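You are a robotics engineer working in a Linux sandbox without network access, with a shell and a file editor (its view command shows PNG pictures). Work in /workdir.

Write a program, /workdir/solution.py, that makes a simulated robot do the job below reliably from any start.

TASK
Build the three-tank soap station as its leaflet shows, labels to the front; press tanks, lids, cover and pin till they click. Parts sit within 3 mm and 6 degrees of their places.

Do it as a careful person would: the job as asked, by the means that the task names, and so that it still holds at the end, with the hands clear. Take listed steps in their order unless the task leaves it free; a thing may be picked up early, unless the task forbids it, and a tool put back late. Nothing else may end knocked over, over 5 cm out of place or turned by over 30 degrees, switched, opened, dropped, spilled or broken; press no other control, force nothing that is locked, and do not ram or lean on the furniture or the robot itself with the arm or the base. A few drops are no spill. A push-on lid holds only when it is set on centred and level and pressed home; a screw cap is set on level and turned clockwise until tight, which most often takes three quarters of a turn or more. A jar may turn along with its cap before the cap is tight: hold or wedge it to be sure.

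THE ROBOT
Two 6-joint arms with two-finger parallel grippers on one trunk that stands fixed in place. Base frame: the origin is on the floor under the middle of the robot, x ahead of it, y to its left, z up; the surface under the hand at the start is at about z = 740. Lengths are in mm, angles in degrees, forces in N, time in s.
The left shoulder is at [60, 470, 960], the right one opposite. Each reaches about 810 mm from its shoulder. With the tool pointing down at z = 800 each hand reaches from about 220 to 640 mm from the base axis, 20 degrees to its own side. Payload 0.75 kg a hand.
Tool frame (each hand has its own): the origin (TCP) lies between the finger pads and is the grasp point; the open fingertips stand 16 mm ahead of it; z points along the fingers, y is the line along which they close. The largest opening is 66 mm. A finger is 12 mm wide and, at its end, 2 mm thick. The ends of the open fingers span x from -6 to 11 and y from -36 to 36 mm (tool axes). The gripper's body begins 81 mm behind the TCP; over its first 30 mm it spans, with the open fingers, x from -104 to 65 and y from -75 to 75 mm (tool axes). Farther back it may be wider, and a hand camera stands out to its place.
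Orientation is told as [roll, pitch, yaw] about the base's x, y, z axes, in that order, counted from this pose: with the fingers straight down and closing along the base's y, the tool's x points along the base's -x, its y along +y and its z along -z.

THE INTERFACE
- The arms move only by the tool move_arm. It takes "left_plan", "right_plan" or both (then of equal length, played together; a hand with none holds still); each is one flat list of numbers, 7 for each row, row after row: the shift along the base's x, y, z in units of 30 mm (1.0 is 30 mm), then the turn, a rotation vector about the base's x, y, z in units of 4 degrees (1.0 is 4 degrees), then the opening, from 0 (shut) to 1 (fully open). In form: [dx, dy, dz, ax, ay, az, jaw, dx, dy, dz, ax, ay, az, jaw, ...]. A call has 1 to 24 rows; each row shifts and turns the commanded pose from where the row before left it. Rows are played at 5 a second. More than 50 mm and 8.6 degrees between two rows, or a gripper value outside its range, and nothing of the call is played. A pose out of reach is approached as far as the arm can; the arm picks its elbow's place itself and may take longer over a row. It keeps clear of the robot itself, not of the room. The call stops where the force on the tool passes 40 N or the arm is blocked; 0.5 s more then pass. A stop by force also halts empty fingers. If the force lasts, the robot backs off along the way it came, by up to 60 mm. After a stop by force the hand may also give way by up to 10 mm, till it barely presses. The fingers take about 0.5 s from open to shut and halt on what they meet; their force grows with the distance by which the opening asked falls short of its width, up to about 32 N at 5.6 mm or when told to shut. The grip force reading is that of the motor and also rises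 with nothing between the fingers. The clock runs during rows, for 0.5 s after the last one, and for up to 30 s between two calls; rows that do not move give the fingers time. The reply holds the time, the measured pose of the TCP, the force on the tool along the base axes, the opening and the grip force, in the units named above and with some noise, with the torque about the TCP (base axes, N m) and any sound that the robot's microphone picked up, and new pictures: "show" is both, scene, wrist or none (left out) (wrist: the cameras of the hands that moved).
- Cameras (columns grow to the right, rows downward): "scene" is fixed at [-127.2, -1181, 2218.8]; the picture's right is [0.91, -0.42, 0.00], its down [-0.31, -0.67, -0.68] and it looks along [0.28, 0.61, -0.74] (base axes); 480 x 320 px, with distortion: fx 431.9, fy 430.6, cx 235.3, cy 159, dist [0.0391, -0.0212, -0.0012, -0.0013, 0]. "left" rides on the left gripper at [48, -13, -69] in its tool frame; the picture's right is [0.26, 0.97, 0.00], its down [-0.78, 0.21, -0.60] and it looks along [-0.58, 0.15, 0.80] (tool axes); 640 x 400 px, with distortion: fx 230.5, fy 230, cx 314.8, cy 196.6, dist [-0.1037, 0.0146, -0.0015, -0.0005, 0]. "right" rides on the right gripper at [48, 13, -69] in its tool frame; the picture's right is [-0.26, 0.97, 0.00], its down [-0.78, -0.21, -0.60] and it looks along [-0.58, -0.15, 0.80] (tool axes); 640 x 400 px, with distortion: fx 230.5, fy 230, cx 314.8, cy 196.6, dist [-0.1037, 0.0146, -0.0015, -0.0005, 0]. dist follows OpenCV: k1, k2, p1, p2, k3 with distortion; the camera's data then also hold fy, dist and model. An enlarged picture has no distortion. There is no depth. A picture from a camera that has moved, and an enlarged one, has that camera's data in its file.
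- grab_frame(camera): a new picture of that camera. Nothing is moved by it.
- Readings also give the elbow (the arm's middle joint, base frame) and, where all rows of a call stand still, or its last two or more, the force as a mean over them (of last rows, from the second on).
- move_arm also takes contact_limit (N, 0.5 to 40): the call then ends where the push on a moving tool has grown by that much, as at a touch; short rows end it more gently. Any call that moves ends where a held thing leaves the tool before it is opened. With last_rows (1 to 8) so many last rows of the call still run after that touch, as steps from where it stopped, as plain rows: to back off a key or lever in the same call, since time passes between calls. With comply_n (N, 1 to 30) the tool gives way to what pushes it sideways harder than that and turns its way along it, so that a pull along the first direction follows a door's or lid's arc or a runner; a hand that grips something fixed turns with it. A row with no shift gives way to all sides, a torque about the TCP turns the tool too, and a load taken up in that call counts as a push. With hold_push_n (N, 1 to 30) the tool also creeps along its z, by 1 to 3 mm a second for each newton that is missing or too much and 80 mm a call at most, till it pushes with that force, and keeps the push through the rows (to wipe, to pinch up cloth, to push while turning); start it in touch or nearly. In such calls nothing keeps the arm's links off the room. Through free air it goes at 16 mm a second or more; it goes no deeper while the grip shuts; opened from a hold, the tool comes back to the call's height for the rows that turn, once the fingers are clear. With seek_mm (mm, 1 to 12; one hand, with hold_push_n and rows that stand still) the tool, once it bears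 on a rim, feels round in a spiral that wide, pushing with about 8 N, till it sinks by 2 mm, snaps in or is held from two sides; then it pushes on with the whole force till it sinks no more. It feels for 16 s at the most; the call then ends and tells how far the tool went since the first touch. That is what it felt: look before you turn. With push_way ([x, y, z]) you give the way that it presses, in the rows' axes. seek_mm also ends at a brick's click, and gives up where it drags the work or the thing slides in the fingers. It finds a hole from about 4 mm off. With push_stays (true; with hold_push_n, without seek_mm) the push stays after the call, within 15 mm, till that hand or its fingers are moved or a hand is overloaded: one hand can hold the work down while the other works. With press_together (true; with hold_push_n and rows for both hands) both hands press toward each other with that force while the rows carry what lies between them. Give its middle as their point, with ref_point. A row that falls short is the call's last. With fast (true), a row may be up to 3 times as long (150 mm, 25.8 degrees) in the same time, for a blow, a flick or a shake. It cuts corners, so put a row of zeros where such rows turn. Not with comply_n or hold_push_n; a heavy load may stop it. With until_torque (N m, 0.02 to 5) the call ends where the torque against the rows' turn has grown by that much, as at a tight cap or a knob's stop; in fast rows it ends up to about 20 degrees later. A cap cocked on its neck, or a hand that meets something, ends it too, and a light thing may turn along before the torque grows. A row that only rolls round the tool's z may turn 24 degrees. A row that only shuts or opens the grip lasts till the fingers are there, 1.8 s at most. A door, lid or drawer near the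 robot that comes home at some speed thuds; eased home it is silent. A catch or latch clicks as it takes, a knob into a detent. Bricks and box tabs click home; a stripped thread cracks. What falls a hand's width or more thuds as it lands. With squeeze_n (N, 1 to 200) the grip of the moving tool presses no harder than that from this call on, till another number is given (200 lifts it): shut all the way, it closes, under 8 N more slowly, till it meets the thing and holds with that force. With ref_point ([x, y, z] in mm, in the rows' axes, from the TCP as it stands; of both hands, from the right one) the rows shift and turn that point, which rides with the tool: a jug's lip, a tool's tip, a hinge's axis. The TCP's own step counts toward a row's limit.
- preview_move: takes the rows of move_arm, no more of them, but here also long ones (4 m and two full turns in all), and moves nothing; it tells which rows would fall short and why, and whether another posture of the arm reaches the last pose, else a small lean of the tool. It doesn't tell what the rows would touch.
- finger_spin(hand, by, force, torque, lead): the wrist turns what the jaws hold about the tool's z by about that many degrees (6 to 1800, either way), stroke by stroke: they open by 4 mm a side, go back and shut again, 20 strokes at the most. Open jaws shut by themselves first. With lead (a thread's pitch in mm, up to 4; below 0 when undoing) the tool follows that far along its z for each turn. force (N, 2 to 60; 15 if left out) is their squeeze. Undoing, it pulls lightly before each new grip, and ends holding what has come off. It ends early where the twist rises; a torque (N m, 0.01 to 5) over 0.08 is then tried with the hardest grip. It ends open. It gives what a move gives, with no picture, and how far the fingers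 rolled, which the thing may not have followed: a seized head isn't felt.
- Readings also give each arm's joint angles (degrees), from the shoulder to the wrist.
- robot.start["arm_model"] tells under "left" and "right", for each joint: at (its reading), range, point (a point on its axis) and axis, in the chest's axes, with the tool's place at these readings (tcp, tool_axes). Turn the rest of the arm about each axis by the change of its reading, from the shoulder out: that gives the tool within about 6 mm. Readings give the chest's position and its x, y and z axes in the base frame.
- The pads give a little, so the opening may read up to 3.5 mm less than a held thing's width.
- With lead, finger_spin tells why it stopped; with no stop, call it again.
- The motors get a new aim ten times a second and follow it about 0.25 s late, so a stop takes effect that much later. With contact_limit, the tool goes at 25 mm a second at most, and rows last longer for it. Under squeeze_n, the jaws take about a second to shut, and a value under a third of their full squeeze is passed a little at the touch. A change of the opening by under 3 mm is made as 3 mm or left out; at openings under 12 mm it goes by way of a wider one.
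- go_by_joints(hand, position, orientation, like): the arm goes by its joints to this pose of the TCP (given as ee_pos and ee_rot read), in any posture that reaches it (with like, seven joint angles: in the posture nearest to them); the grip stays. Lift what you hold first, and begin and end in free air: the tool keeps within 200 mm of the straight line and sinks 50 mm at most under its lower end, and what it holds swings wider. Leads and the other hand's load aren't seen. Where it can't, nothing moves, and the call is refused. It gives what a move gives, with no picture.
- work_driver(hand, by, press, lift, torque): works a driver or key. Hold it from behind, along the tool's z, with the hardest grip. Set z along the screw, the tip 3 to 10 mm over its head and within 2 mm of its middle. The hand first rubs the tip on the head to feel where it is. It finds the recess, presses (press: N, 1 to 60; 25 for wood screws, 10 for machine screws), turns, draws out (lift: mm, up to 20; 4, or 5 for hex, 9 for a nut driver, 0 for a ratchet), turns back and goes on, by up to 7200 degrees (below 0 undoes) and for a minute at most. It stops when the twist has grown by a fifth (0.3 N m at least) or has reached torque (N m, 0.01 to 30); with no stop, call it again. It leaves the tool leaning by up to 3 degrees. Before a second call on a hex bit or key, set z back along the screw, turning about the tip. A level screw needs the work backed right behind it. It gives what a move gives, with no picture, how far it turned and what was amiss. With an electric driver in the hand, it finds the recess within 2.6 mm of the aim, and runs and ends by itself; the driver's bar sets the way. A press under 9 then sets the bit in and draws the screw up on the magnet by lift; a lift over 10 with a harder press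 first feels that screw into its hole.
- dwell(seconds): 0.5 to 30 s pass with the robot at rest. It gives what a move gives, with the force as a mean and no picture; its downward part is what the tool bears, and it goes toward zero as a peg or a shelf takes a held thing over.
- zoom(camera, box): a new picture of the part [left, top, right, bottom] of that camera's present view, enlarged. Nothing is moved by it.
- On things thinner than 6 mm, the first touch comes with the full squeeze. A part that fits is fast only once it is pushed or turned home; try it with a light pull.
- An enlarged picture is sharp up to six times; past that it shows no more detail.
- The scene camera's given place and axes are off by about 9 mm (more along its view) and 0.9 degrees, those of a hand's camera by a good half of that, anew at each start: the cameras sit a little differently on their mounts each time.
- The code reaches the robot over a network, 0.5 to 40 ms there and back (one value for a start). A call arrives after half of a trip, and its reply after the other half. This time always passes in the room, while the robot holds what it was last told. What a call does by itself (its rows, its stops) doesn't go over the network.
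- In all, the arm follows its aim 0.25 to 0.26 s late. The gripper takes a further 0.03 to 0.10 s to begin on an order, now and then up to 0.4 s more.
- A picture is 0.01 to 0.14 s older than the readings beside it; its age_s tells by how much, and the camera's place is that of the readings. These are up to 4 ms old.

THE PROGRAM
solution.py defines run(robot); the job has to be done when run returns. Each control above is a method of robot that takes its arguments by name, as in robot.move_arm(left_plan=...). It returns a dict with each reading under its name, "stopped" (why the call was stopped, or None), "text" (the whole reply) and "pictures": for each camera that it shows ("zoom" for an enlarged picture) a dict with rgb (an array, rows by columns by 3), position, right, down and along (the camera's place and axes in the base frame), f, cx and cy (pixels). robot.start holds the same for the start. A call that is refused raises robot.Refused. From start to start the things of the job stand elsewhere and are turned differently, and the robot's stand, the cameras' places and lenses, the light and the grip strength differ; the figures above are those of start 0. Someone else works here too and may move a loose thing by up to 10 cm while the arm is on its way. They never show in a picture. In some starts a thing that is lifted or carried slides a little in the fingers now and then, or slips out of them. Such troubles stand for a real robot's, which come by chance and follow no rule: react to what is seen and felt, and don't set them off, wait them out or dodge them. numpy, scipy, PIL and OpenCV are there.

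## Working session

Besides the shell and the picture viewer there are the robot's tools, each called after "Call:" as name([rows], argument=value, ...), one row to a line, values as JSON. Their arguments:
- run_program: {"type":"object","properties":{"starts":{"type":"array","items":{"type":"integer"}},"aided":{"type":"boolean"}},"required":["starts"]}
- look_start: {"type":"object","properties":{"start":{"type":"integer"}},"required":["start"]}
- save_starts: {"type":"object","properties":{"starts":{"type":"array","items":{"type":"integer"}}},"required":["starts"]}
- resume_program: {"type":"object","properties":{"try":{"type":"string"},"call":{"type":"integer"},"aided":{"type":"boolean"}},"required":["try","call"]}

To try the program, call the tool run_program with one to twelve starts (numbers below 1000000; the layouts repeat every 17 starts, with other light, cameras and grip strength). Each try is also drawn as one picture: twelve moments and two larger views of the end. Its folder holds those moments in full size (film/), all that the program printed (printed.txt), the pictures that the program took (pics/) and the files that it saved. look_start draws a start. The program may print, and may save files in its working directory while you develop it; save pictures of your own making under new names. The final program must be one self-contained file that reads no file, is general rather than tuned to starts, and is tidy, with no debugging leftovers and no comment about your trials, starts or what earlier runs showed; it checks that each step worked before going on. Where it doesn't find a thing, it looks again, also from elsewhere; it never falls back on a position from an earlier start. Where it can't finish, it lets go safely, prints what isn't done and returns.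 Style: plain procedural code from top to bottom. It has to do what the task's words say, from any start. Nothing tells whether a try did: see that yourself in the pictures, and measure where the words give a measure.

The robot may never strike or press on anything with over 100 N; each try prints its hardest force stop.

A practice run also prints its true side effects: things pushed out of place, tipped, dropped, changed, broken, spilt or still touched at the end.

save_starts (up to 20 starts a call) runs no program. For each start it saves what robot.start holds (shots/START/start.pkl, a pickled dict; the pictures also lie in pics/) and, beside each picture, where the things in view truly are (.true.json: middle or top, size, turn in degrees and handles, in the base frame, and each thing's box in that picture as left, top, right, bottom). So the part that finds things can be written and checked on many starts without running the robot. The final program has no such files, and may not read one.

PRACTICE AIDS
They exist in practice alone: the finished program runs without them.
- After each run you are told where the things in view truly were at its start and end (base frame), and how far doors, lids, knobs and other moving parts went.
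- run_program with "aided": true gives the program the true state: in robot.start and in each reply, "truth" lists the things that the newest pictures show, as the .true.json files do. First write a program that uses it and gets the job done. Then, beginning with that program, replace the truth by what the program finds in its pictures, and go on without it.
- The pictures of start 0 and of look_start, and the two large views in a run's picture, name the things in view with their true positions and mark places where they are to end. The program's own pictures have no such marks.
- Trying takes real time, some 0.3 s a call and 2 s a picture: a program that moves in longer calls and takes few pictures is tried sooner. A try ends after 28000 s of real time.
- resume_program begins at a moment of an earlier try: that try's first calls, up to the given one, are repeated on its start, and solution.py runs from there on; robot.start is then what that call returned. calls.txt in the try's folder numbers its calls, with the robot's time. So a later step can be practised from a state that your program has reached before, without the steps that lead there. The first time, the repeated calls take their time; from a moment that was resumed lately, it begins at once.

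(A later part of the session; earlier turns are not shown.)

View /workdir/dev/scenes.png

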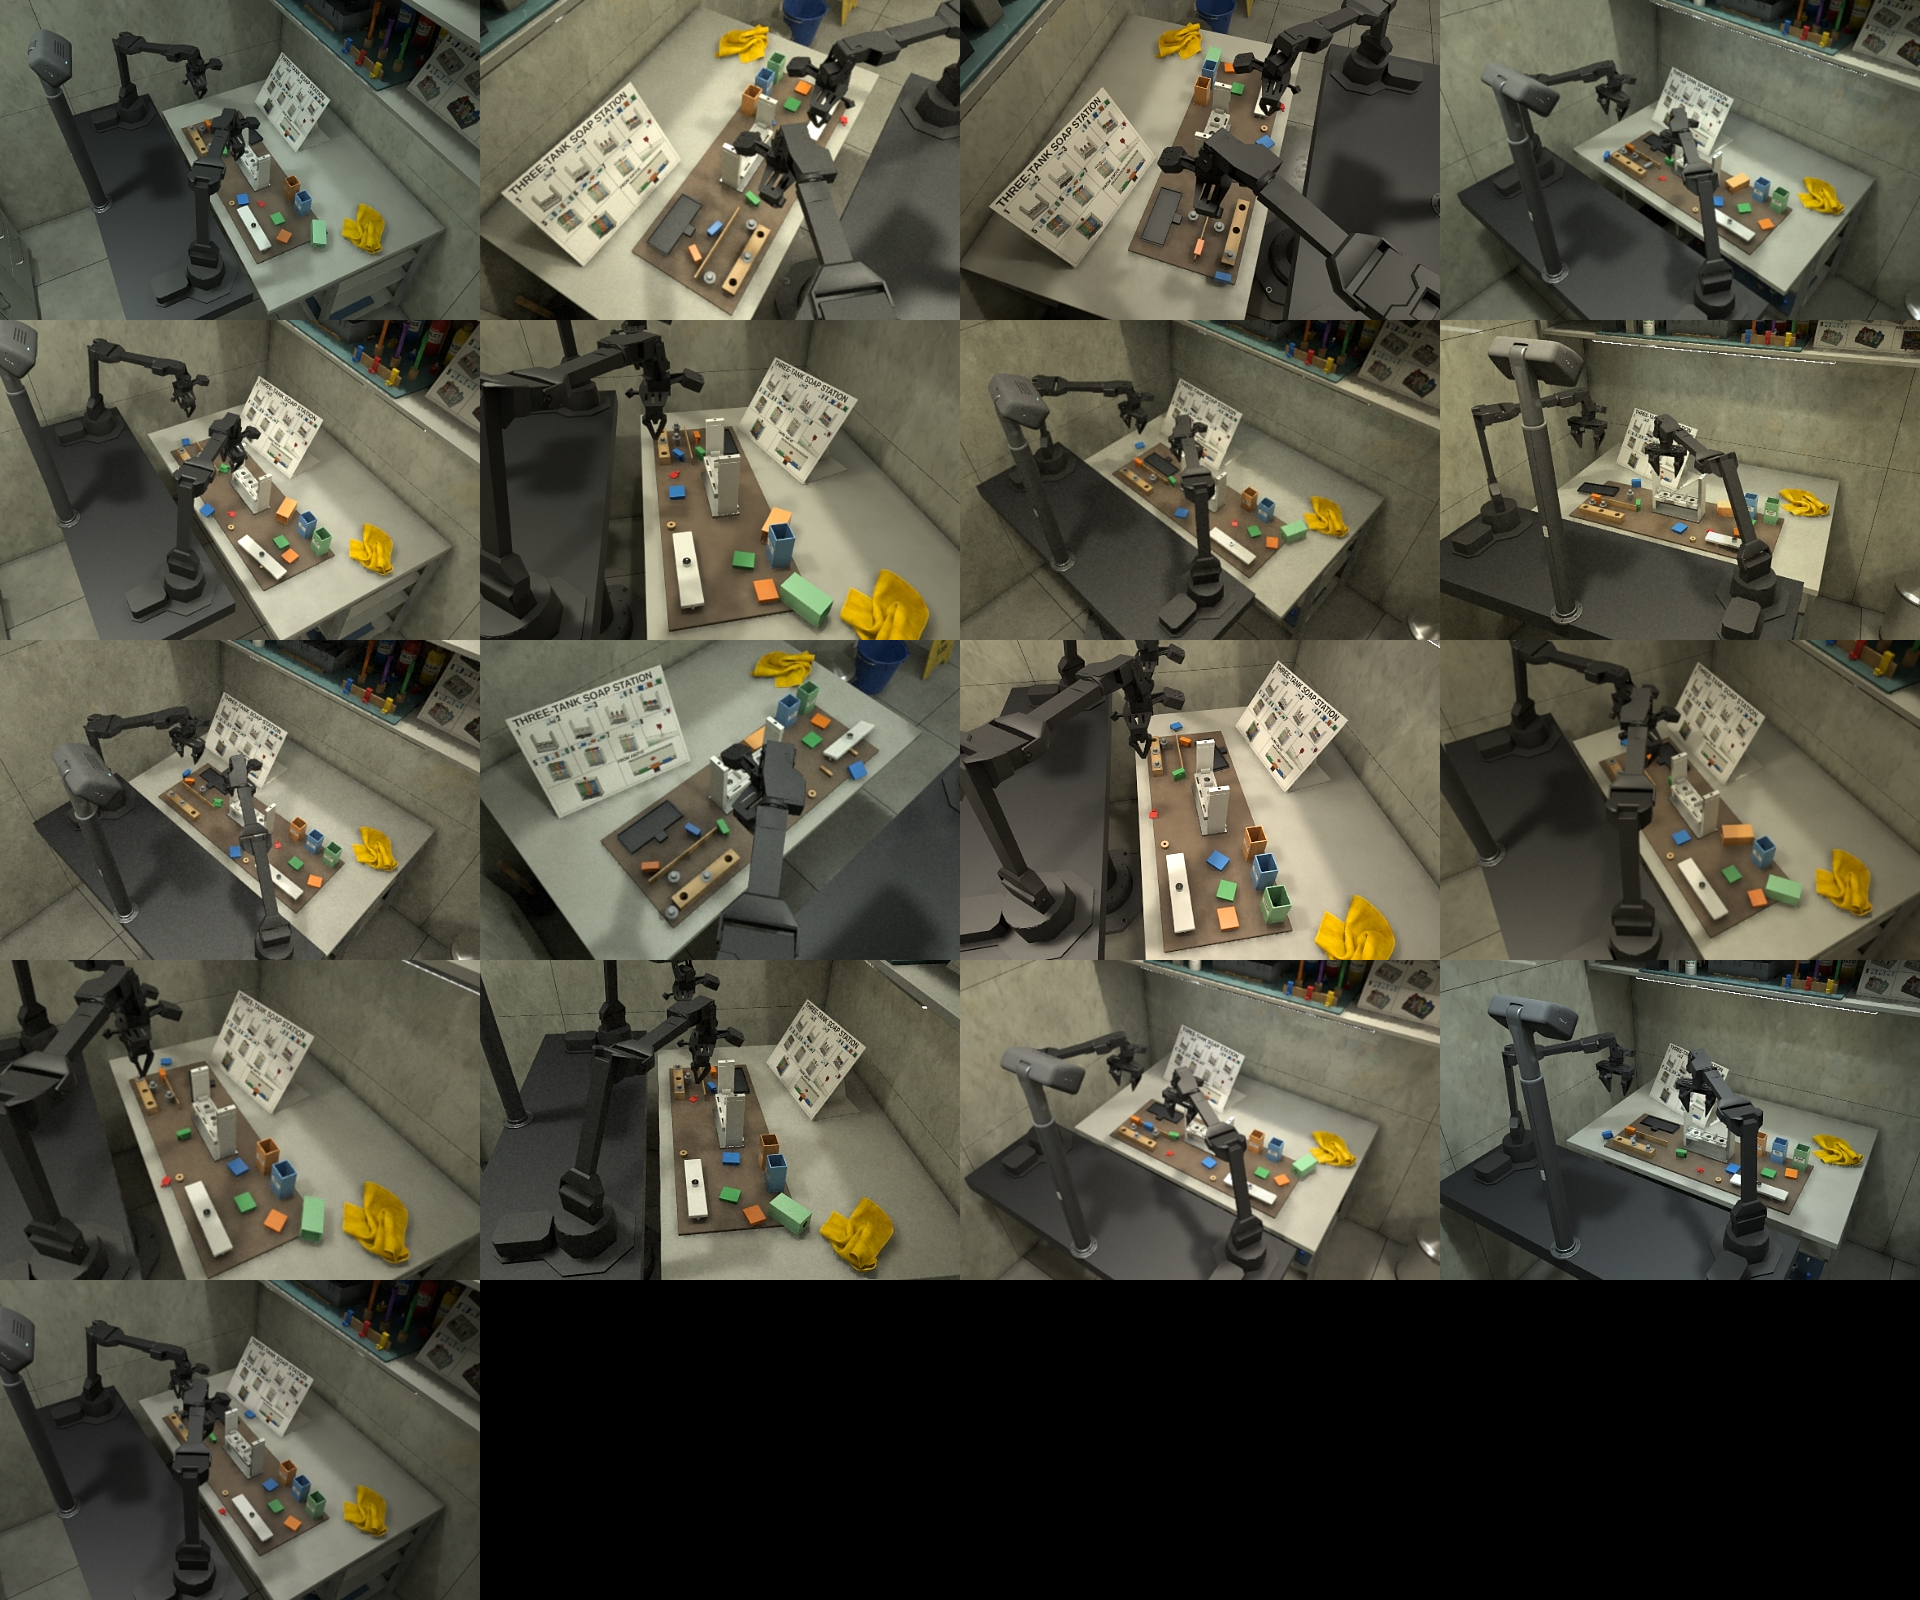

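```bash
cd /workdir; cat > dev/xlib.py <<'E'
import numpy as np, cv2, pickle
from scipy.spatial.transform import Rotation as Rot
R0=np.diag([-1.,1,-1])
def rpy2R(r): return Rot.from_euler('xyz',r,degrees=True).as_matrix()@R0
def R2rpy(R): return Rot.from_matrix(R@R0).as_euler('xyz',degrees=True)
class S: pass
st=S()
def init(robot):
    st.robot=robot; st.last=robot.start; st.cmd={}
    for h in('left','right'):
        st.cmd[h]=[np.array(robot.start[h+'_ee_pos']),rpy2R(robot.start[h+'_ee_rot']),1.0]
def pose(h): return np.array(st.last[h+'_ee_pos']),rpy2R(st.last[h+'_ee_rot'])
def move(h,p=None,R=None,jaw=None,step=40,ang=8,**kw):
    p0,Ra,j0=st.cmd[h]
    p=p0 if p is None else np.array(p,float); R=Ra if R is None else R; jaw=j0 if jaw is None else jaw
    rv=np.degrees(Rot.from_matrix(R@Ra.T).as_rotvec())
    n=int(max(1,np.ceil(np.linalg.norm(p-p0)/step),np.ceil(np.linalg.norm(rv)/ang)))
    row=list((p-p0)/n/30)+list(rv/n/4)+[jaw]
    while n>0:
        k=min(n,24); n-=k
        st.last=st.robot.move_arm(**{h+'_plan':[float(x) for x in row]*k},**kw)
    st.cmd[h]=[p,R,jaw]
    return st.last
def save(name,pic): cv2.imwrite(name+'.png',pic['rgb'][:,:,::-1]); pickle.dump(pic,open(name+'.pkl','wb'))
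E
cat dev/xlib.py > solution.py; cat >> solution.py <<'E'
def run(robot):
    init(robot)
    print([ (k) for k in robot.start]); 
    print(robot.start.get('truth'))
    r=move('left',[480,230,1000],rpy2R([0,-30,0]),show='wrist')
    print(r['text'])
    p=r['pictures']['left']; save('a',p)
    r=robot.zoom(camera='left',box=[120,60,520,360]); print(r['text']); print({k:v for k,v in r['pictures']['zoom'].items() if k!='rgb'},r['pictures']['zoom']['rgb'].shape)
E
```

```text
(no output)
```

Call:
run_program(starts=[1], aided=true)

```text
start 1: the program ran to its end; ended at 2 s after 2 calls; force stops 0; side effects: none; picture: runs/003_start1/film.png
truly, at the start (base frame, mm): drip pan middle [559.0, 240.0, 758.0], turned -90.0 degrees; pump unit middle [401.0, 326.0, 776.0], turned -14.0 degrees; green push plate middle [416.0, 68.0, 768.0], turned -16.0 degrees; pump unit middle [345.0, 230.0, 778.0], turned -90.0 degrees; orange push plate middle [469.0, 291.0, 768.0], turned 148.0 degrees; pump unit middle [380.0, 143.0, 776.0], turned 62.0 degrees; blue push plate middle [461.0, 203.0, 768.0], turned 77.0 degrees; soap tank middle [590.0, -420.0, 799.0], turned -90.0 degrees; soap lid middle [475.0, -330.0, 758.0], turned -90.0 degrees; lotion tank middle [590.0, -240.0, 799.0], turned -90.0 degrees; lotion lid middle [475.0, -420.0, 758.0], turned -90.0 degrees; gel tank middle [590.0, -330.0, 799.0], turned -90.0 degrees; gel lid middle [519.0, -224.0, 758.0], turned 39.0 degrees; top cover middle [365.0, -330.0, 772.0], turned -90.0 degrees; lock pin middle [296.0, -366.0, 748.0], turned 30.0 degrees; tank stand middle [495.0, -50.0, 850.0], turned -90.0 degrees
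truly, at the end (base frame, mm): drip pan middle [559.0, 240.0, 758.0], turned -90.0 degrees; pump unit middle [401.0, 326.0, 776.0], turned -14.0 degrees; green push plate middle [416.0, 68.0, 768.0], turned -16.0 degrees; pump unit middle [345.0, 230.0, 778.0], turned -90.0 degrees; orange push plate middle [469.0, 291.0, 768.0], turned 148.0 degrees; pump unit middle [380.0, 143.0, 776.0], turned 62.0 degrees; blue push plate middle [461.0, 203.0, 768.0], turned 77.0 degrees; soap tank middle [590.0, -420.0, 799.0], turned -90.0 degrees; soap lid middle [475.0, -330.0, 758.0], turned -90.0 degrees; lotion tank middle [590.0, -240.0, 799.0], turned -90.0 degrees; lotion lid middle [475.0, -420.0, 758.0], turned -90.0 degrees; gel tank middle [590.0, -330.0, 799.0], turned -90.0 degrees; gel lid middle [519.0, -224.0, 758.0], turned 39.0 degrees; top cover middle [365.0, -330.0, 772.0], turned -90.0 degrees; lock pin middle [296.0, -366.0, 748.0], turned 30.0 degrees; tank stand middle [495.0, -50.0, 850.0], turned -90.0 degrees
.0, 30.0, 52.0], 'yaw': 62.0, 'tilt': 0, 'foot_top_z': [750.0, 802.0]}, {'name': 'blue push plate', 'centre': [461.0, 203.0, 768.0], 'size': [44.0, 20.0, 36.0], 'yaw': 77.0, 'tilt': 0, 'foot_top_z': [750.0, 786.0]}, {'name': 'soap tank', 'centre': [590.0, -420.0, 799.0], 'size': [52.0, 46.0, 98.0], 'yaw': -90.0, 'tilt': 0, 'foot_top_z': [750.0, 848.0]}, {'name': 'soap lid', 'centre': [475.0, -330.0, 758.0], 'size': [52.0, 46.0, 17.0], 'yaw': -90.0, 'tilt': 0, 'foot_top_z': [750.0, 767.0]}, {'name': 'lotion tank', 'centre': [590.0, -240.0, 799.0], 'size': [52.0, 46.0, 98.0], 'yaw': -90.0, 'tilt': 0, 'foot_top_z': [750.0, 848.0]}, {'name': 'lotion lid', 'centre': [475.0, -420.0, 758.0], 'size': [52.0, 46.0, 17.0], 'yaw': -90.0, 'tilt': 0, 'foot_top_z':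 [750.0, 767.0]}, {'name': 'gel tank', 'centre': [590.0, -330.0, 799.0], 'size': [52.0, 46.0, 98.0], 'yaw': -90.0, 'tilt': 0, 'foot_top_z': [750.0, 848.0]}, {'name': 'gel lid', 'centre': [519.0, -224.0, 758.0], 'size': [52.0, 46.0, 17.0], 'yaw': 39.0, 'tilt': 0, 'foot_top_z': [750.0, 767.0]}, {'name': 'top cover', 'centre': [365.0, -330.0, 772.0], 'size': [216.0, 50.0, 36.0], 'yaw': -90.0, 'tilt': 0, 'foot_top_z': [754.0, 790.0]}, {'name': 'lock pin', 'centre': [296.0, -366.0, 748.0], 'size': [26.0, 14.0, 36.0], 'yaw': 30.0, 'tilt': 81, 'foot_top_z': [734.0, 762.0]}, {'name': 'tank stand', 'centre': [495.0, -50.0, 850.0], 'size': [216.0, 80.0, 200.0], 'yaw': -90.0, 'tilt': 0, 'foot_top_z': [750.0, 950.0]}]
time_s: 1.6
left_ee_pos: [478.5, 228.0, 989.5]
left_ee_rot: [0.6, -28.4, -0.6]
left_contact_force: [5.3, -4.3, -0.8]
left_moment: [0.03, 0.1, 0.02]
left_width: 66.1
left_gripper_force: 0.0
left_joint angles: [36.9, 10.9, 0.0, 94.2, -21.0, 53.6, 45.7]
left_elbow: [152.0, 401.0, 1243.1]
right_ee_pos: [335.4, -112.7, 1022.6]
right_ee_rot: [-0.6, 0.3, 0.0]
right_contact_force: [0.0, -0.7, -0.2]
right_moment: [0.07, -0.06, 0.0]
right_width: 66.1
right_gripper_force: 0.1
right_joint angles: [52.4, 18.9, 0.0, 71.5, -0.1, 90.3, 52.4]
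right_elbow: [153.8, -348.0, 1224.1]
left joints allow a turn about the tool's z of: [220.0, -130.0]
chest position: [-0.1, -0.1, 959.8]
chest axes: [[1.0, 0.0, 0.0], [0.0, 1.0, 0.0], [0.0, 0.0, 1.0]]
1.15 times; it has an f, cx and cy of its own
{'position': array([ 404.2,  215. , 1027.6]), 'right': array([-0.2181,  0.9691, -0.1153]), 'down': array([0.3977, 0.1961, 0.8963]), 'along': array([ 0.8912,  0.1497, -0.4282]), 'f': 264.1, 'cx': 311.2, 'cy': 177.5, 'age_s': 0.042} (397, 640, 3)
```

```bash
cd /workdir; ls -R runs/003_start1; cat runs/003_start1/calls.txt; head -c 1500 runs/003_start1/printed.txt
```

```text
runs/003_start1:
a.pkl
a.png
calls.txt
film
film.png
pics
printed.txt
solution.py

runs/003_start1/film:
00_0s.png
01_0s.png
02_0s.png
03_0s.png
04_0s.png
05_0s.png
06_2s.png
07_2s.png
08_2s.png
09_2s.png
10_2s.png
11_2s.png

runs/003_start1/pics:
000_left.json
000_left.png
000_right.json
000_right.png
000_scene.json
000_scene.png
001_left.json
001_left.png
002_zoom.json
002_zoom.png
1 1.6 s move_arm
2 1.6 s zoom
['stopped', 'text', 'time_s', 'left_ee_pos', 'left_ee_rot', 'left_contact_force', 'left_moment', 'left_width', 'left_gripper_force', 'left_joint angles', 'left_elbow', 'right_ee_pos', 'right_ee_rot', 'right_contact_force', 'right_moment', 'right_width', 'right_gripper_force', 'right_joint angles', 'right_elbow', 'chest position', 'chest axes', 'truth', 'pictures', 'arm_model']
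[{'name': 'drip pan', 'centre': [559.0, 240.0, 758.0], 'size': [185.0, 97.0, 16.0], 'yaw': -90.0, 'tilt': 0, 'foot_top_z': [750.0, 766.0]}, {'name': 'pump unit', 'centre': [401.0, 326.0, 776.0], 'size': [30.0, 30.0, 52.0], 'yaw': -14.0, 'tilt': 0, 'foot_top_z': [750.0, 802.0]}, {'name': 'green push plate', 'centre': [416.0, 68.0, 768.0], 'size': [44.0, 20.0, 36.0], 'yaw': -16.0, 'tilt': 0, 'foot_top_z': [750.0, 786.0]}, {'name': 'pump unit', 'centre': [345.0, 230.0, 778.0], 'size': [30.0, 30.0, 52.0], 'yaw': -90.0, 'tilt': 0, 'foot_top_z': [752.0, 804.0]}, {'name': 'orange push plate', 'centre': [469.0, 291.0, 768.0], 'size': [44.0, 20.0, 36.0], 'yaw': 148.0, 'tilt': 0, 'foot_top_z': [750.0, 786.0]}, {'name': 'pump unit', 'centre': [380.0, 143.0, 776.0], 'size': [30.0, 30.0, 52.0], 'yaw': 62.0, 'tilt': 0, 'foot_top_z': [750.0, 802.0]}, {'name': 'blue push plate', 'centre': [461.0, 203.0, 768.0], 'size': [44.0, 20.0, 36.0], 'yaw': 77.0, 'tilt': 0, 'foot_top_z': [750.0, 786.0]}, {'name': 'soap tank', 'centre': [590.0, -420.0, 799.0], 'size': [52.0, 46.0, 98.0], 'yaw': -90.0, 'tilt': 0, 'foot_top_z': [750.
```

View /workdir/runs/003_start1/film.png

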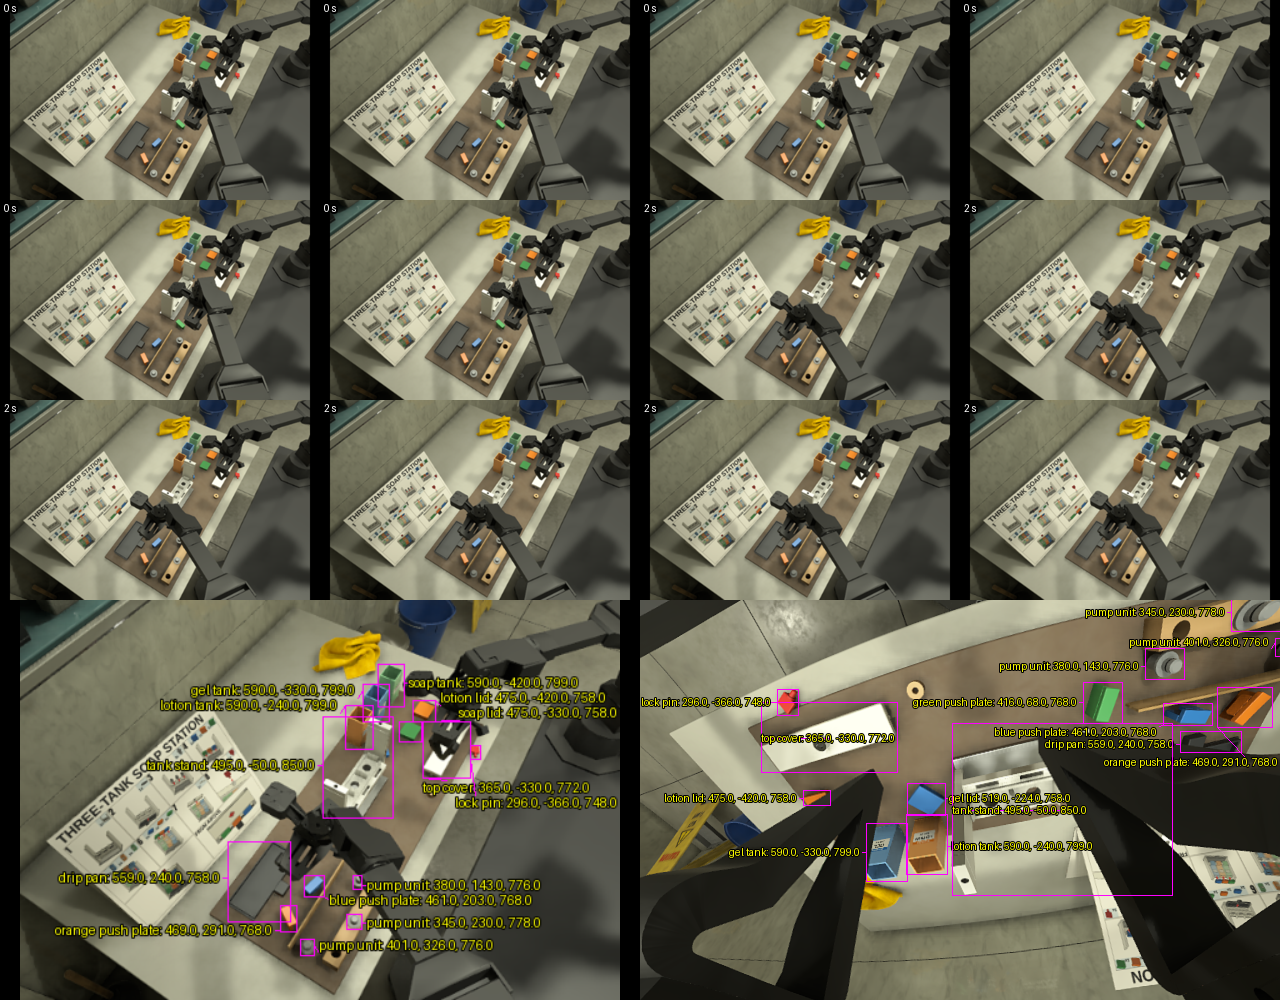

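View /workdir/runs/003_start1/a.png

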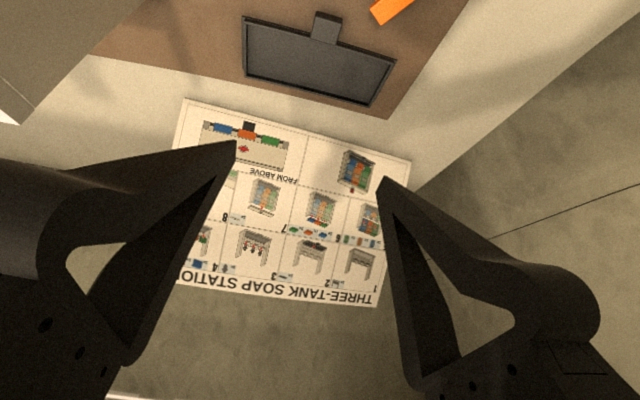

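```bash
cd /workdir; cat dev/xlib.py > solution.py; cat >> solution.py <<'E'
def run(robot):
    init(robot)
    r=move('left',[560,260,1060],rpy2R([0,-50,0]))
    r=move('left',[640,260,1040],rpy2R([0,-50,0]),show='wrist')
    p=r['pictures']['left']; save('a',p)
    # mosaic of zooms, warped to one virtual camera
    pics=[]
    for x in range(170,470,100):
        for y in range(10,230,60):
            r=robot.zoom(camera='left',box=[x,y,x+110,y+69]); pics.append(r['pictures']['zoom'])
    pickle.dump(pics,open('z.pkl','wb'))
E
```

```text
(no output)
```

Call:
run_program(starts=[1])

```text
start 1: the program ran to its end; ended at 3 s after 14 calls; force stops 0; side effects: none; picture: runs/004_start1/film.png
truly, at the start (base frame, mm): drip pan middle [559.0, 240.0, 758.0], turned -90.0 degrees; pump unit middle [401.0, 326.0, 776.0], turned -14.0 degrees; green push plate middle [416.0, 68.0, 768.0], turned -16.0 degrees; pump unit middle [345.0, 230.0, 778.0], turned -90.0 degrees; orange push plate middle [469.0, 291.0, 768.0], turned 148.0 degrees; pump unit middle [380.0, 143.0, 776.0], turned 62.0 degrees; blue push plate middle [461.0, 203.0, 768.0], turned 77.0 degrees; soap tank middle [590.0, -420.0, 799.0], turned -90.0 degrees; soap lid middle [475.0, -330.0, 758.0], turned -90.0 degrees; lotion tank middle [590.0, -240.0, 799.0], turned -90.0 degrees; lotion lid middle [475.0, -420.0, 758.0], turned -90.0 degrees; gel tank middle [590.0, -330.0, 799.0], turned -90.0 degrees; gel lid middle [519.0, -224.0, 758.0], turned 39.0 degrees; top cover middle [365.0, -330.0, 772.0], turned -90.0 degrees; lock pin middle [296.0, -366.0, 748.0], turned 30.0 degrees; tank stand middle [495.0, -50.0, 850.0], turned -90.0 degrees
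truly, at the end (base frame, mm): drip pan middle [559.0, 240.0, 758.0], turned -90.0 degrees; pump unit middle [401.0, 326.0, 776.0], turned -14.0 degrees; green push plate middle [416.0, 68.0, 768.0], turned -16.0 degrees; pump unit middle [345.0, 230.0, 778.0], turned -90.0 degrees; orange push plate middle [469.0, 291.0, 768.0], turned 148.0 degrees; pump unit middle [380.0, 143.0, 776.0], turned 62.0 degrees; blue push plate middle [461.0, 203.0, 768.0], turned 77.0 degrees; soap tank middle [590.0, -420.0, 799.0], turned -90.0 degrees; soap lid middle [475.0, -330.0, 758.0], turned -90.0 degrees; lotion tank middle [590.0, -240.0, 799.0], turned -90.0 degrees; lotion lid middle [475.0, -420.0, 758.0], turned -90.0 degrees; gel tank middle [590.0, -330.0, 799.0], turned -90.0 degrees; gel lid middle [519.0, -224.0, 758.0], turned 39.0 degrees; top cover middle [365.0, -330.0, 772.0], turned -90.0 degrees; lock pin middle [296.0, -366.0, 748.0], turned 30.0 degrees; soap station leaflet middle [794.0, 252.0, 873.0], turned -94.0 degrees
```

```bash
cd /workdir; cat > dev/mos.py <<'E'
import pickle,numpy as np,cv2,sys
pics=pickle.load(open(sys.argv[1],'rb'))
a=pickle.load(open(sys.argv[2],'rb'))
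def KR(p): return np.array([[p['f'],0,p['cx']],[0,p['f'],p['cy']],[0,0,1]])@np.array([p['right'],p['down'],p['along']])
d=np.array([794,252,873.])-a['position']; d/=np.linalg.norm(d)
r=np.cross(d,[0,0,1]); r/=np.linalg.norm(r); dn=np.cross(d,r)
V=np.array([[1300,0,900],[0,1300,700],[0,0,1]])@np.array([r,dn,d])
out=np.zeros((1400,1800,3),np.uint8)
for p in pics:
    H=V@np.linalg.inv(KR(p))
    w=cv2.warpPerspective(p['rgb'][:,:,::-1],H,(1800,1400),flags=cv2.INTER_CUBIC)
    m=cv2.warpPerspective(np.ones(p['rgb'].shape[:2],np.uint8),H,(1800,1400),flags=cv2.INTER_NEAREST); m=cv2.erode(m,np.ones((5,5)))
    out[m>0]=w[m>0]
cv2.imwrite('dev/mos.png',out)
E
python3 dev/mos.py runs/004_start1/z.pkl runs/004_start1/a.pkl
```

```text
(no output)
```

View /workdir/dev/mos.png

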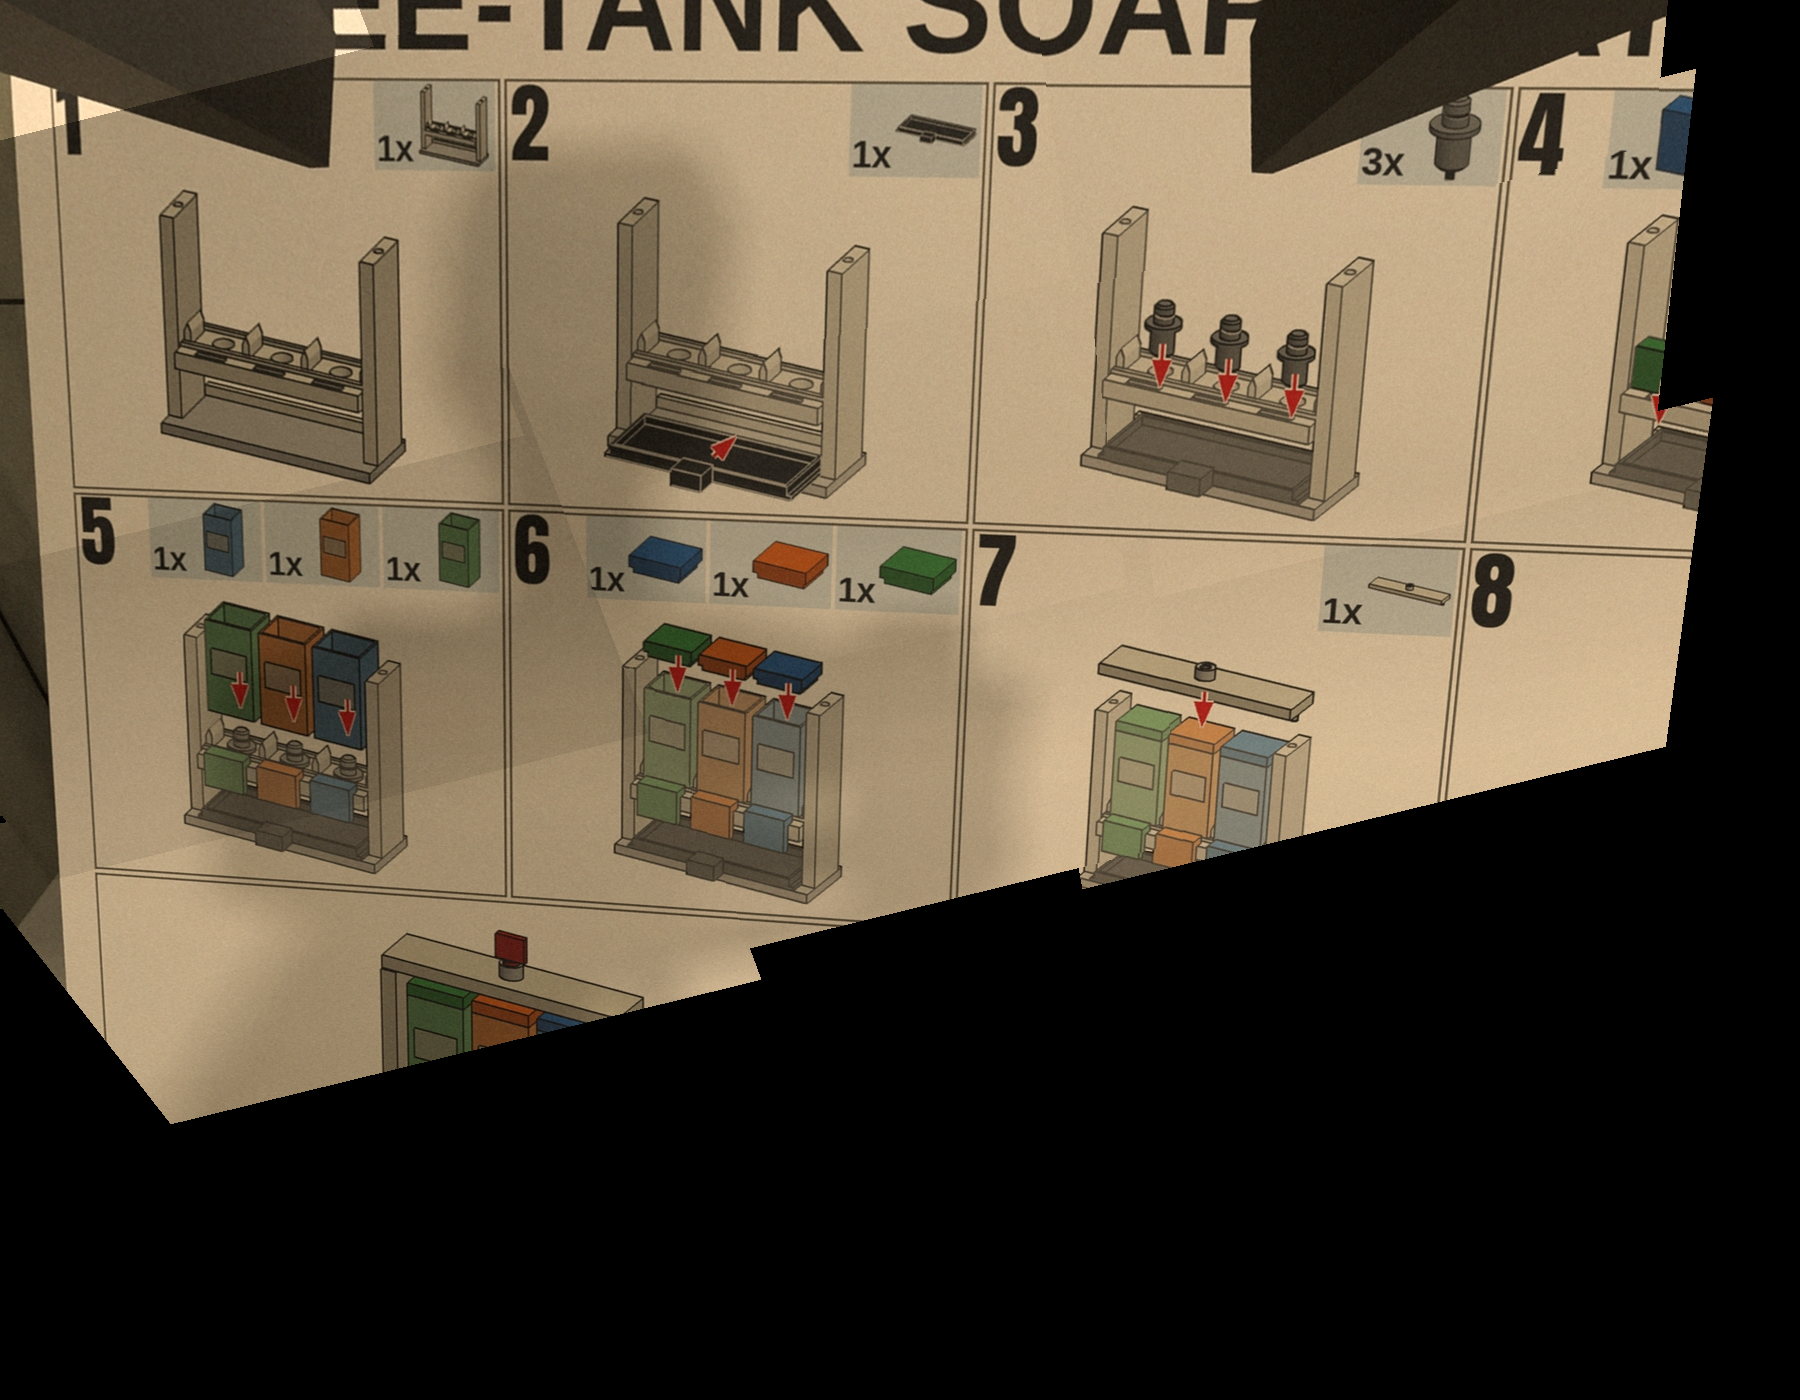

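```bash
cd /workdir; cat >> dev/xlib.py <<'E'
def proj(p,X):
    v=np.array([p['right'],p['down'],p['along']])@(np.array(X,float)-p['position'])
    x,y=v[:2]/v[2]; r2=x*x+y*y; k=p.get('dist',[0]*5)
    f=1+k[0]*r2+k[1]*r2*r2
    return np.array([p['f']*x*f+p['cx'],p.get('fy',p['f'])*y*f+p['cy']])
def zoomat(h,X,w,name):
    p=st.robot.grab_frame(camera=h)['pictures'][h]
    u=proj(p,X); box=[u[0]-w/2,u[1]-w*.3125,u[0]+w/2,u[1]+w*.3125]
    z=st.robot.zoom(camera=h,box=[int(b) for b in box])['pictures']['zoom']; save(name,z); return z
E
cat dev/xlib.py > solution.py; cat >> solution.py <<'E'
def run(robot):
    init(robot)
    r=move('left',[540,220,1040],rpy2R([0,-35,0]))
    r=move('left',[600,210,1020],rpy2R([0,-35,0]),show='wrist')
    p=r['pictures']['left']; save('a',p)
    pics=[]
    for x in range(110,430,105):
        for y in range(10,230,70):
            r=robot.zoom(camera='left',box=[x,y,x+120,y+75]); pics.append(r['pictures']['zoom'])
    pickle.dump(pics,open('z.pkl','wb'))
E
```

```text
(no output)
```

Call:
run_program(starts=[1])

```text
start 1: the program ran to its end; ended at 3 s after 18 calls; force stops 0; side effects: none; picture: runs/005_start1/film.png
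truly, at the start (base frame, mm): drip pan middle [559.0, 240.0, 758.0], turned -90.0 degrees; pump unit middle [401.0, 326.0, 776.0], turned -14.0 degrees; green push plate middle [416.0, 68.0, 768.0], turned -16.0 degrees; pump unit middle [345.0, 230.0, 778.0], turned -90.0 degrees; orange push plate middle [469.0, 291.0, 768.0], turned 148.0 degrees; pump unit middle [380.0, 143.0, 776.0], turned 62.0 degrees; blue push plate middle [461.0, 203.0, 768.0], turned 77.0 degrees; soap tank middle [590.0, -420.0, 799.0], turned -90.0 degrees; soap lid middle [475.0, -330.0, 758.0], turned -90.0 degrees; lotion tank middle [590.0, -240.0, 799.0], turned -90.0 degrees; lotion lid middle [475.0, -420.0, 758.0], turned -90.0 degrees; gel tank middle [590.0, -330.0, 799.0], turned -90.0 degrees; gel lid middle [519.0, -224.0, 758.0], turned 39.0 degrees; top cover middle [365.0, -330.0, 772.0], turned -90.0 degrees; lock pin middle [296.0, -366.0, 748.0], turned 30.0 degrees; tank stand middle [495.0, -50.0, 850.0], turned -90.0 degrees
truly, at the end (base frame, mm): drip pan middle [559.0, 240.0, 758.0], turned -90.0 degrees; pump unit middle [401.0, 326.0, 776.0], turned -14.0 degrees; green push plate middle [416.0, 68.0, 768.0], turned -16.0 degrees; pump unit middle [345.0, 230.0, 778.0], turned -90.0 degrees; orange push plate middle [469.0, 291.0, 768.0], turned 148.0 degrees; pump unit middle [380.0, 143.0, 776.0], turned 62.0 degrees; blue push plate middle [461.0, 203.0, 768.0], turned 77.0 degrees; soap tank middle [590.0, -420.0, 799.0], turned -90.0 degrees; soap lid middle [475.0, -330.0, 758.0], turned -90.0 degrees; lotion tank middle [590.0, -240.0, 799.0], turned -90.0 degrees; lotion lid middle [475.0, -420.0, 758.0], turned -90.0 degrees; gel tank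 middle [590.0, -330.0, 799.0], turned -90.0 degrees; gel lid middle [519.0, -224.0, 758.0], turned 39.0 degrees; top cover middle [365.0, -330.0, 772.0], turned -90.0 degrees; lock pin middle [296.0, -366.0, 748.0], turned 30.0 degrees; tank stand middle [495.0, -50.0, 850.0], turned -90.0 degrees
```

```bash
cd /workdir; sed -i 's/\[\[1300,0,900\],\[0,1300,700\]/[[1100,0,700],[0,1100,450]/; s/(1400,1800,3)/(1100,1500,3)/; s/(1800,1400)/(1500,1100)/g' dev/mos.py; d=$(ls -d runs/* | tail -1); python3 dev/mos.py $d/z.pkl $d/a.pkl
```

```text
(no output)
```

View /workdir/dev/mos.png

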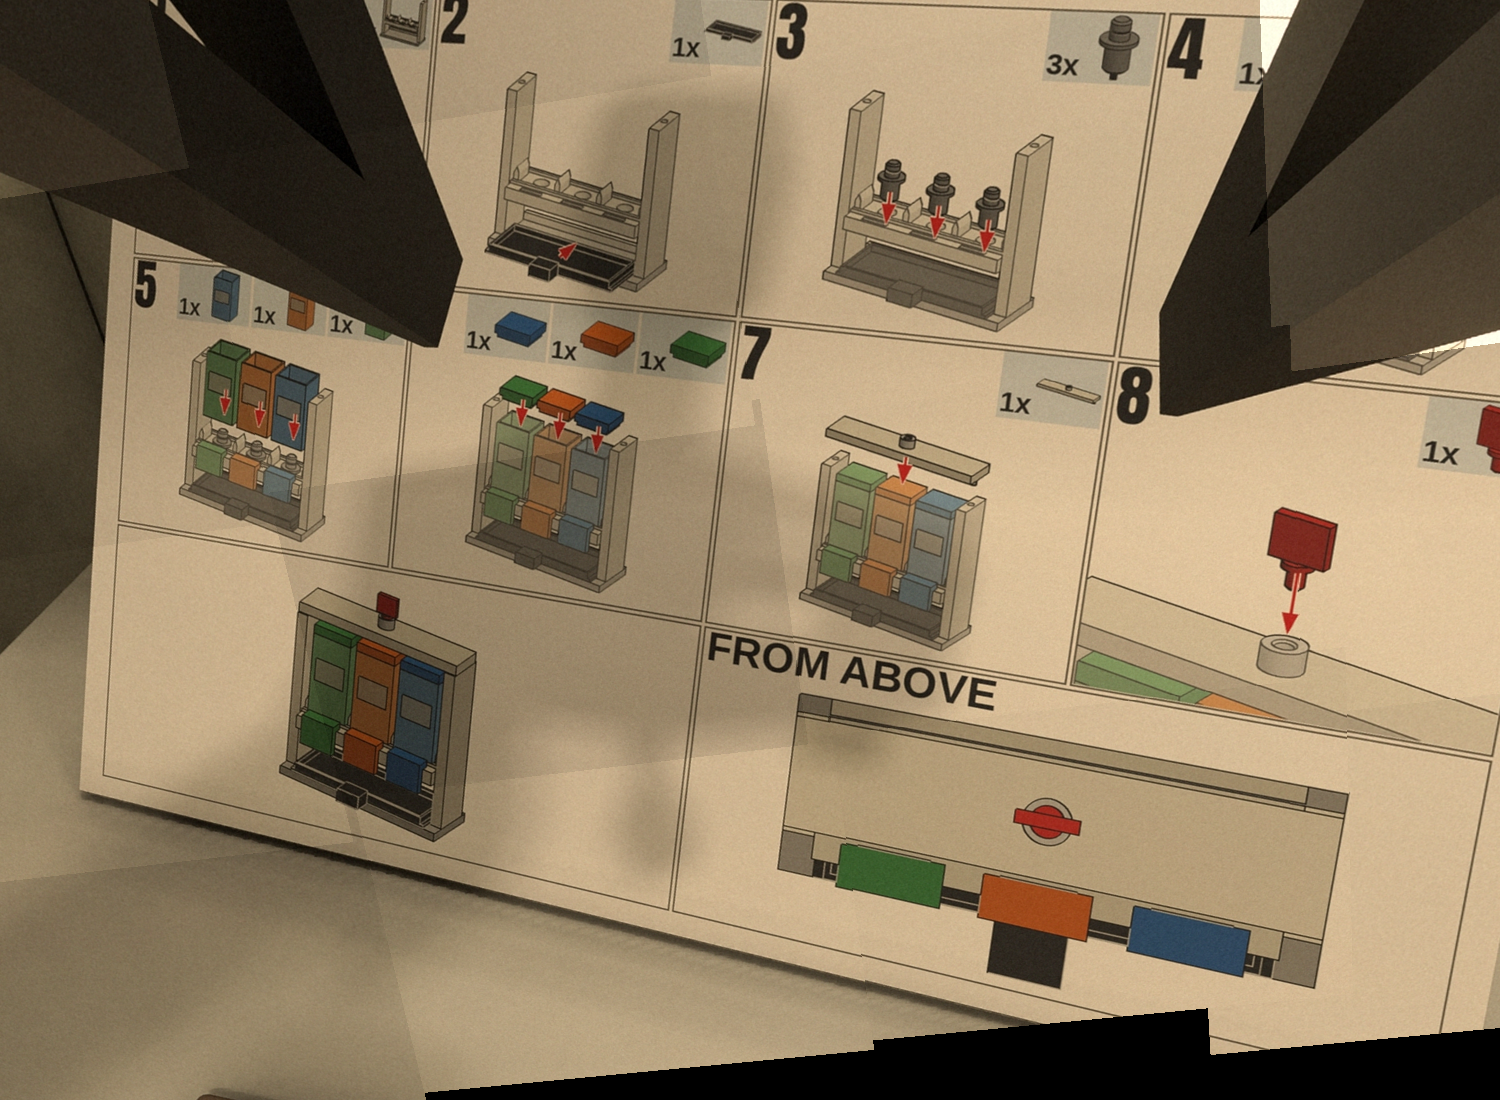

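```bash
cd /workdir; cat >> dev/xlib.py <<'E'
def camtool(h):
    p=st.robot.start['pictures'][h]; t=np.array(st.robot.start[h+'_ee_pos']); R=rpy2R(st.robot.start[h+'_ee_rot'])
    return R.T@(p['position']-t), R.T@np.array([p['right'],p['down'],p['along']]).T
def view(h,X,rpy,d,w,name,v=85,via=None):
    c,Rc=camtool(h); R=rpy2R(rpy)
    ray=np.array([0,(v-196)/220.,1]); ray/=np.linalg.norm(ray)
    t=np.array(X)-R@(Rc@ray*d+c)
    print(name,t.round())
    if via:
        p=st.cmd[h][0].copy(); p[2]=max(p[2],via); move(h,p); move(h,[t[0],t[1],max(via,t[2])],R)
    r=move(h,t,R); 
    if r['stopped']: print(r['stopped'])
    r=st.robot.dwell(seconds=0.5)
    p=st.robot.grab_frame(camera=h)['pictures'][h]; p['q']=r[h+'_joint angles']; p['ee']=(r[h+'_ee_pos'],r[h+'_ee_rot']); p['hand']=h; save(name+'_w',p)
    out=[]
    for i,ww in enumerate(w):
        XX=X
        if not np.isscalar(ww): XX,ww=ww
        u=proj(p,XX); box=[u[0]-ww/2,u[1]-ww*.3125,u[0]+ww/2,u[1]+ww*.3125]
        z=st.robot.zoom(camera=h,box=[int(np.clip(b,0,m)) for b,m in zip(box,[640,400,640,400])])['pictures']['zoom']; save(name+'_%d'%i,z)
    return p
def mosaic(h,name,box=(100,0,540,230),w=120):
    pics=[]
    for x in range(box[0],box[2]-w//2,w-14):
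        for y in range(box[1],box[3]-int(w*.3),int(w*.625)-10):
            pics.append(st.robot.zoom(camera=h,box=[x,y,x+w,y+int(w*.625)])['pictures']['zoom'])
    pickle.dump(pics,open(name+'_mos.pkl','wb'))
E
cat dev/xlib.py > solution.py; cat >> solution.py <<'E'
def run(robot):
    init(robot)
    move('right',[330,-420,1050])
    X=[495,-50,850]
    view('left',X,[0,-15,0],270,[],'s1',v=100,via=1030); mosaic('left','s1',(170,0,480,220))
    view('left',[495,-50,830],[0,10,0],270,[],'s2',v=85,via=1030); mosaic('left','s2',(170,0,480,200))
    view('left',[495,-50,830],[0,-45,0],230,[],'s3',v=100); mosaic('left','s3',(170,0,480,220))
    move('left',[350,0,1040])
    view('left',[495,-50,830],[0,-15,-60],270,[],'s4',v=100,via=1040); mosaic('left','s4',(170,0,480,220))
E
cat > dev/mos.py <<'E'
import pickle,numpy as np,cv2,sys
def KR(p): return np.array([[p['f'],0,p['cx']],[0,p['f'],p['cy']],[0,0,1]])@np.array([p['right'],p['down'],p['along']])
def mos(name,F=1300,W=1500,H=1150,up=(0,0,1)):
    pics=pickle.load(open(name+'_mos.pkl','rb'))
    d=sum(np.linalg.inv(KR(p))@[320,200,1]/np.linalg.norm(np.linalg.inv(KR(p))@[320,200,1]) for p in pics); d/=np.linalg.norm(d)
    r=np.cross(d,up); r/=np.linalg.norm(r); dn=np.cross(d,r)
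    V=dict(position=pics[0]['position'],right=r,down=dn,along=d,f=F,cx=W/2,cy=H/2)
    out=np.zeros((H,W,3),np.uint8)
    for p in pics:
        Hm=KR(V)@np.linalg.inv(KR(p))
        w=cv2.warpPerspective(p['rgb'],Hm,(W,H),flags=cv2.INTER_CUBIC)
        m=cv2.warpPerspective(np.ones(p['rgb'].shape[:2],np.uint8),Hm,(W,H),flags=cv2.INTER_NEAREST); m=cv2.erode(m,np.ones((5,5)))
        out[m>0]=w[m>0]
    V['rgb']=out; pickle.dump(V,open(name+'_V.pkl','wb')); cv2.imwrite(name+'_V.png',out[:,:,::-1])
if __name__=='__main__':
    for n in sys.argv[1:]: mos(n,up=(1,0,1))
E
```

```text
(no output)
```

Call:
run_program(starts=[2])

```text
start 2: the program ran to its end; ended at 21 s after 56 calls; force stops 0; side effects: none; picture: runs/006_start2/film.png
truly, at the start (base frame, mm): drip pan middle [559.0, 240.0, 758.0], turned -90.0 degrees; pump unit middle [345.0, 305.0, 778.0], turned -90.0 degrees; green push plate middle [433.0, 150.0, 772.0], turned -90.0 degrees; pump unit middle [395.0, 235.0, 776.0], turned 69.0 degrees; orange push plate middle [433.0, 310.0, 772.0], turned -90.0 degrees; pump unit middle [477.0, 225.0, 776.0], turned 94.0 degrees; blue push plate middle [348.0, 366.0, 768.0], turned -176.0 degrees; soap tank middle [605.0, -440.0, 773.0], turned -178.0 degrees; soap lid middle [475.0, -330.0, 758.0], turned -90.0 degrees; lotion tank middle [590.0, -240.0, 799.0], turned -90.0 degrees; lotion lid middle [527.0, -432.0, 758.0], turned -161.0 degrees; gel tank middle [590.0, -330.0, 799.0], turned -90.0 degrees; gel lid middle [324.0, -114.0, 758.0], turned 53.0 degrees; top cover middle [365.0, -330.0, 772.0], turned -90.0 degrees; lock pin middle [295.0, -302.0, 748.0], turned 33.0 degrees; tank stand middle [495.0, -50.0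, 850.0], turned -90.0 degrees
truly, at the end (base frame, mm): drip pan middle [559.0, 240.0, 758.0], turned -90.0 degrees; pump unit middle [345.0, 305.0, 778.0], turned -90.0 degrees; green push plate middle [433.0, 150.0, 772.0], turned -90.0 degrees; pump unit middle [395.0, 235.0, 776.0], turned 69.0 degrees; orange push plate middle [433.0, 310.0, 772.0], turned -90.0 degrees; pump unit middle [477.0, 225.0, 776.0], turned 94.0 degrees; blue push plate middle [348.0, 366.0, 768.0], turned -176.0 degrees; soap tank middle [605.0, -440.0, 773.0], turned -178.0 degrees; soap lid middle [475.0, -330.0, 758.0], turned -90.0 degrees; lotion tank middle [590.0, -240.0, 799.0], turned -90.0 degrees; lotion lid middle [527.0, -432.0, 758.0], turned -161.0 degrees; gel tank middle [590.0, -330.0, 799.0], turned -90.0 degrees; gel lid middle [324.0, -114.0, 758.0], turned 53.0 degrees; top cover middle [365.0, -330.0, 772.0], turned -90.0 degrees; lock pin middle [295.0, -302.0, 748.0], turned 33.0 degrees; tank stand middle [495.0, -50.0, 850.0], turned -90.0 degrees
s1 [ 434.  -54. 1034.]
s2 [ 532.  -50. 1023.]
s3 [384. -51. 937.]
s4 [4.610e+02 1.000e+00 1.014e+03]
```

```bash
cd /workdir; d=$(ls -d runs/* | tail -1); echo $d; cat $d/printed.txt; python3 dev/mos.py $d/s1 $d/s2 $d/s3 $d/s4
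```

```text
runs/006_start2
s1 [ 434.  -54. 1034.]
s2 [ 532.  -50. 1023.]
s3 [384. -51. 937.]
s4 [4.610e+02 1.000e+00 1.014e+03]
```

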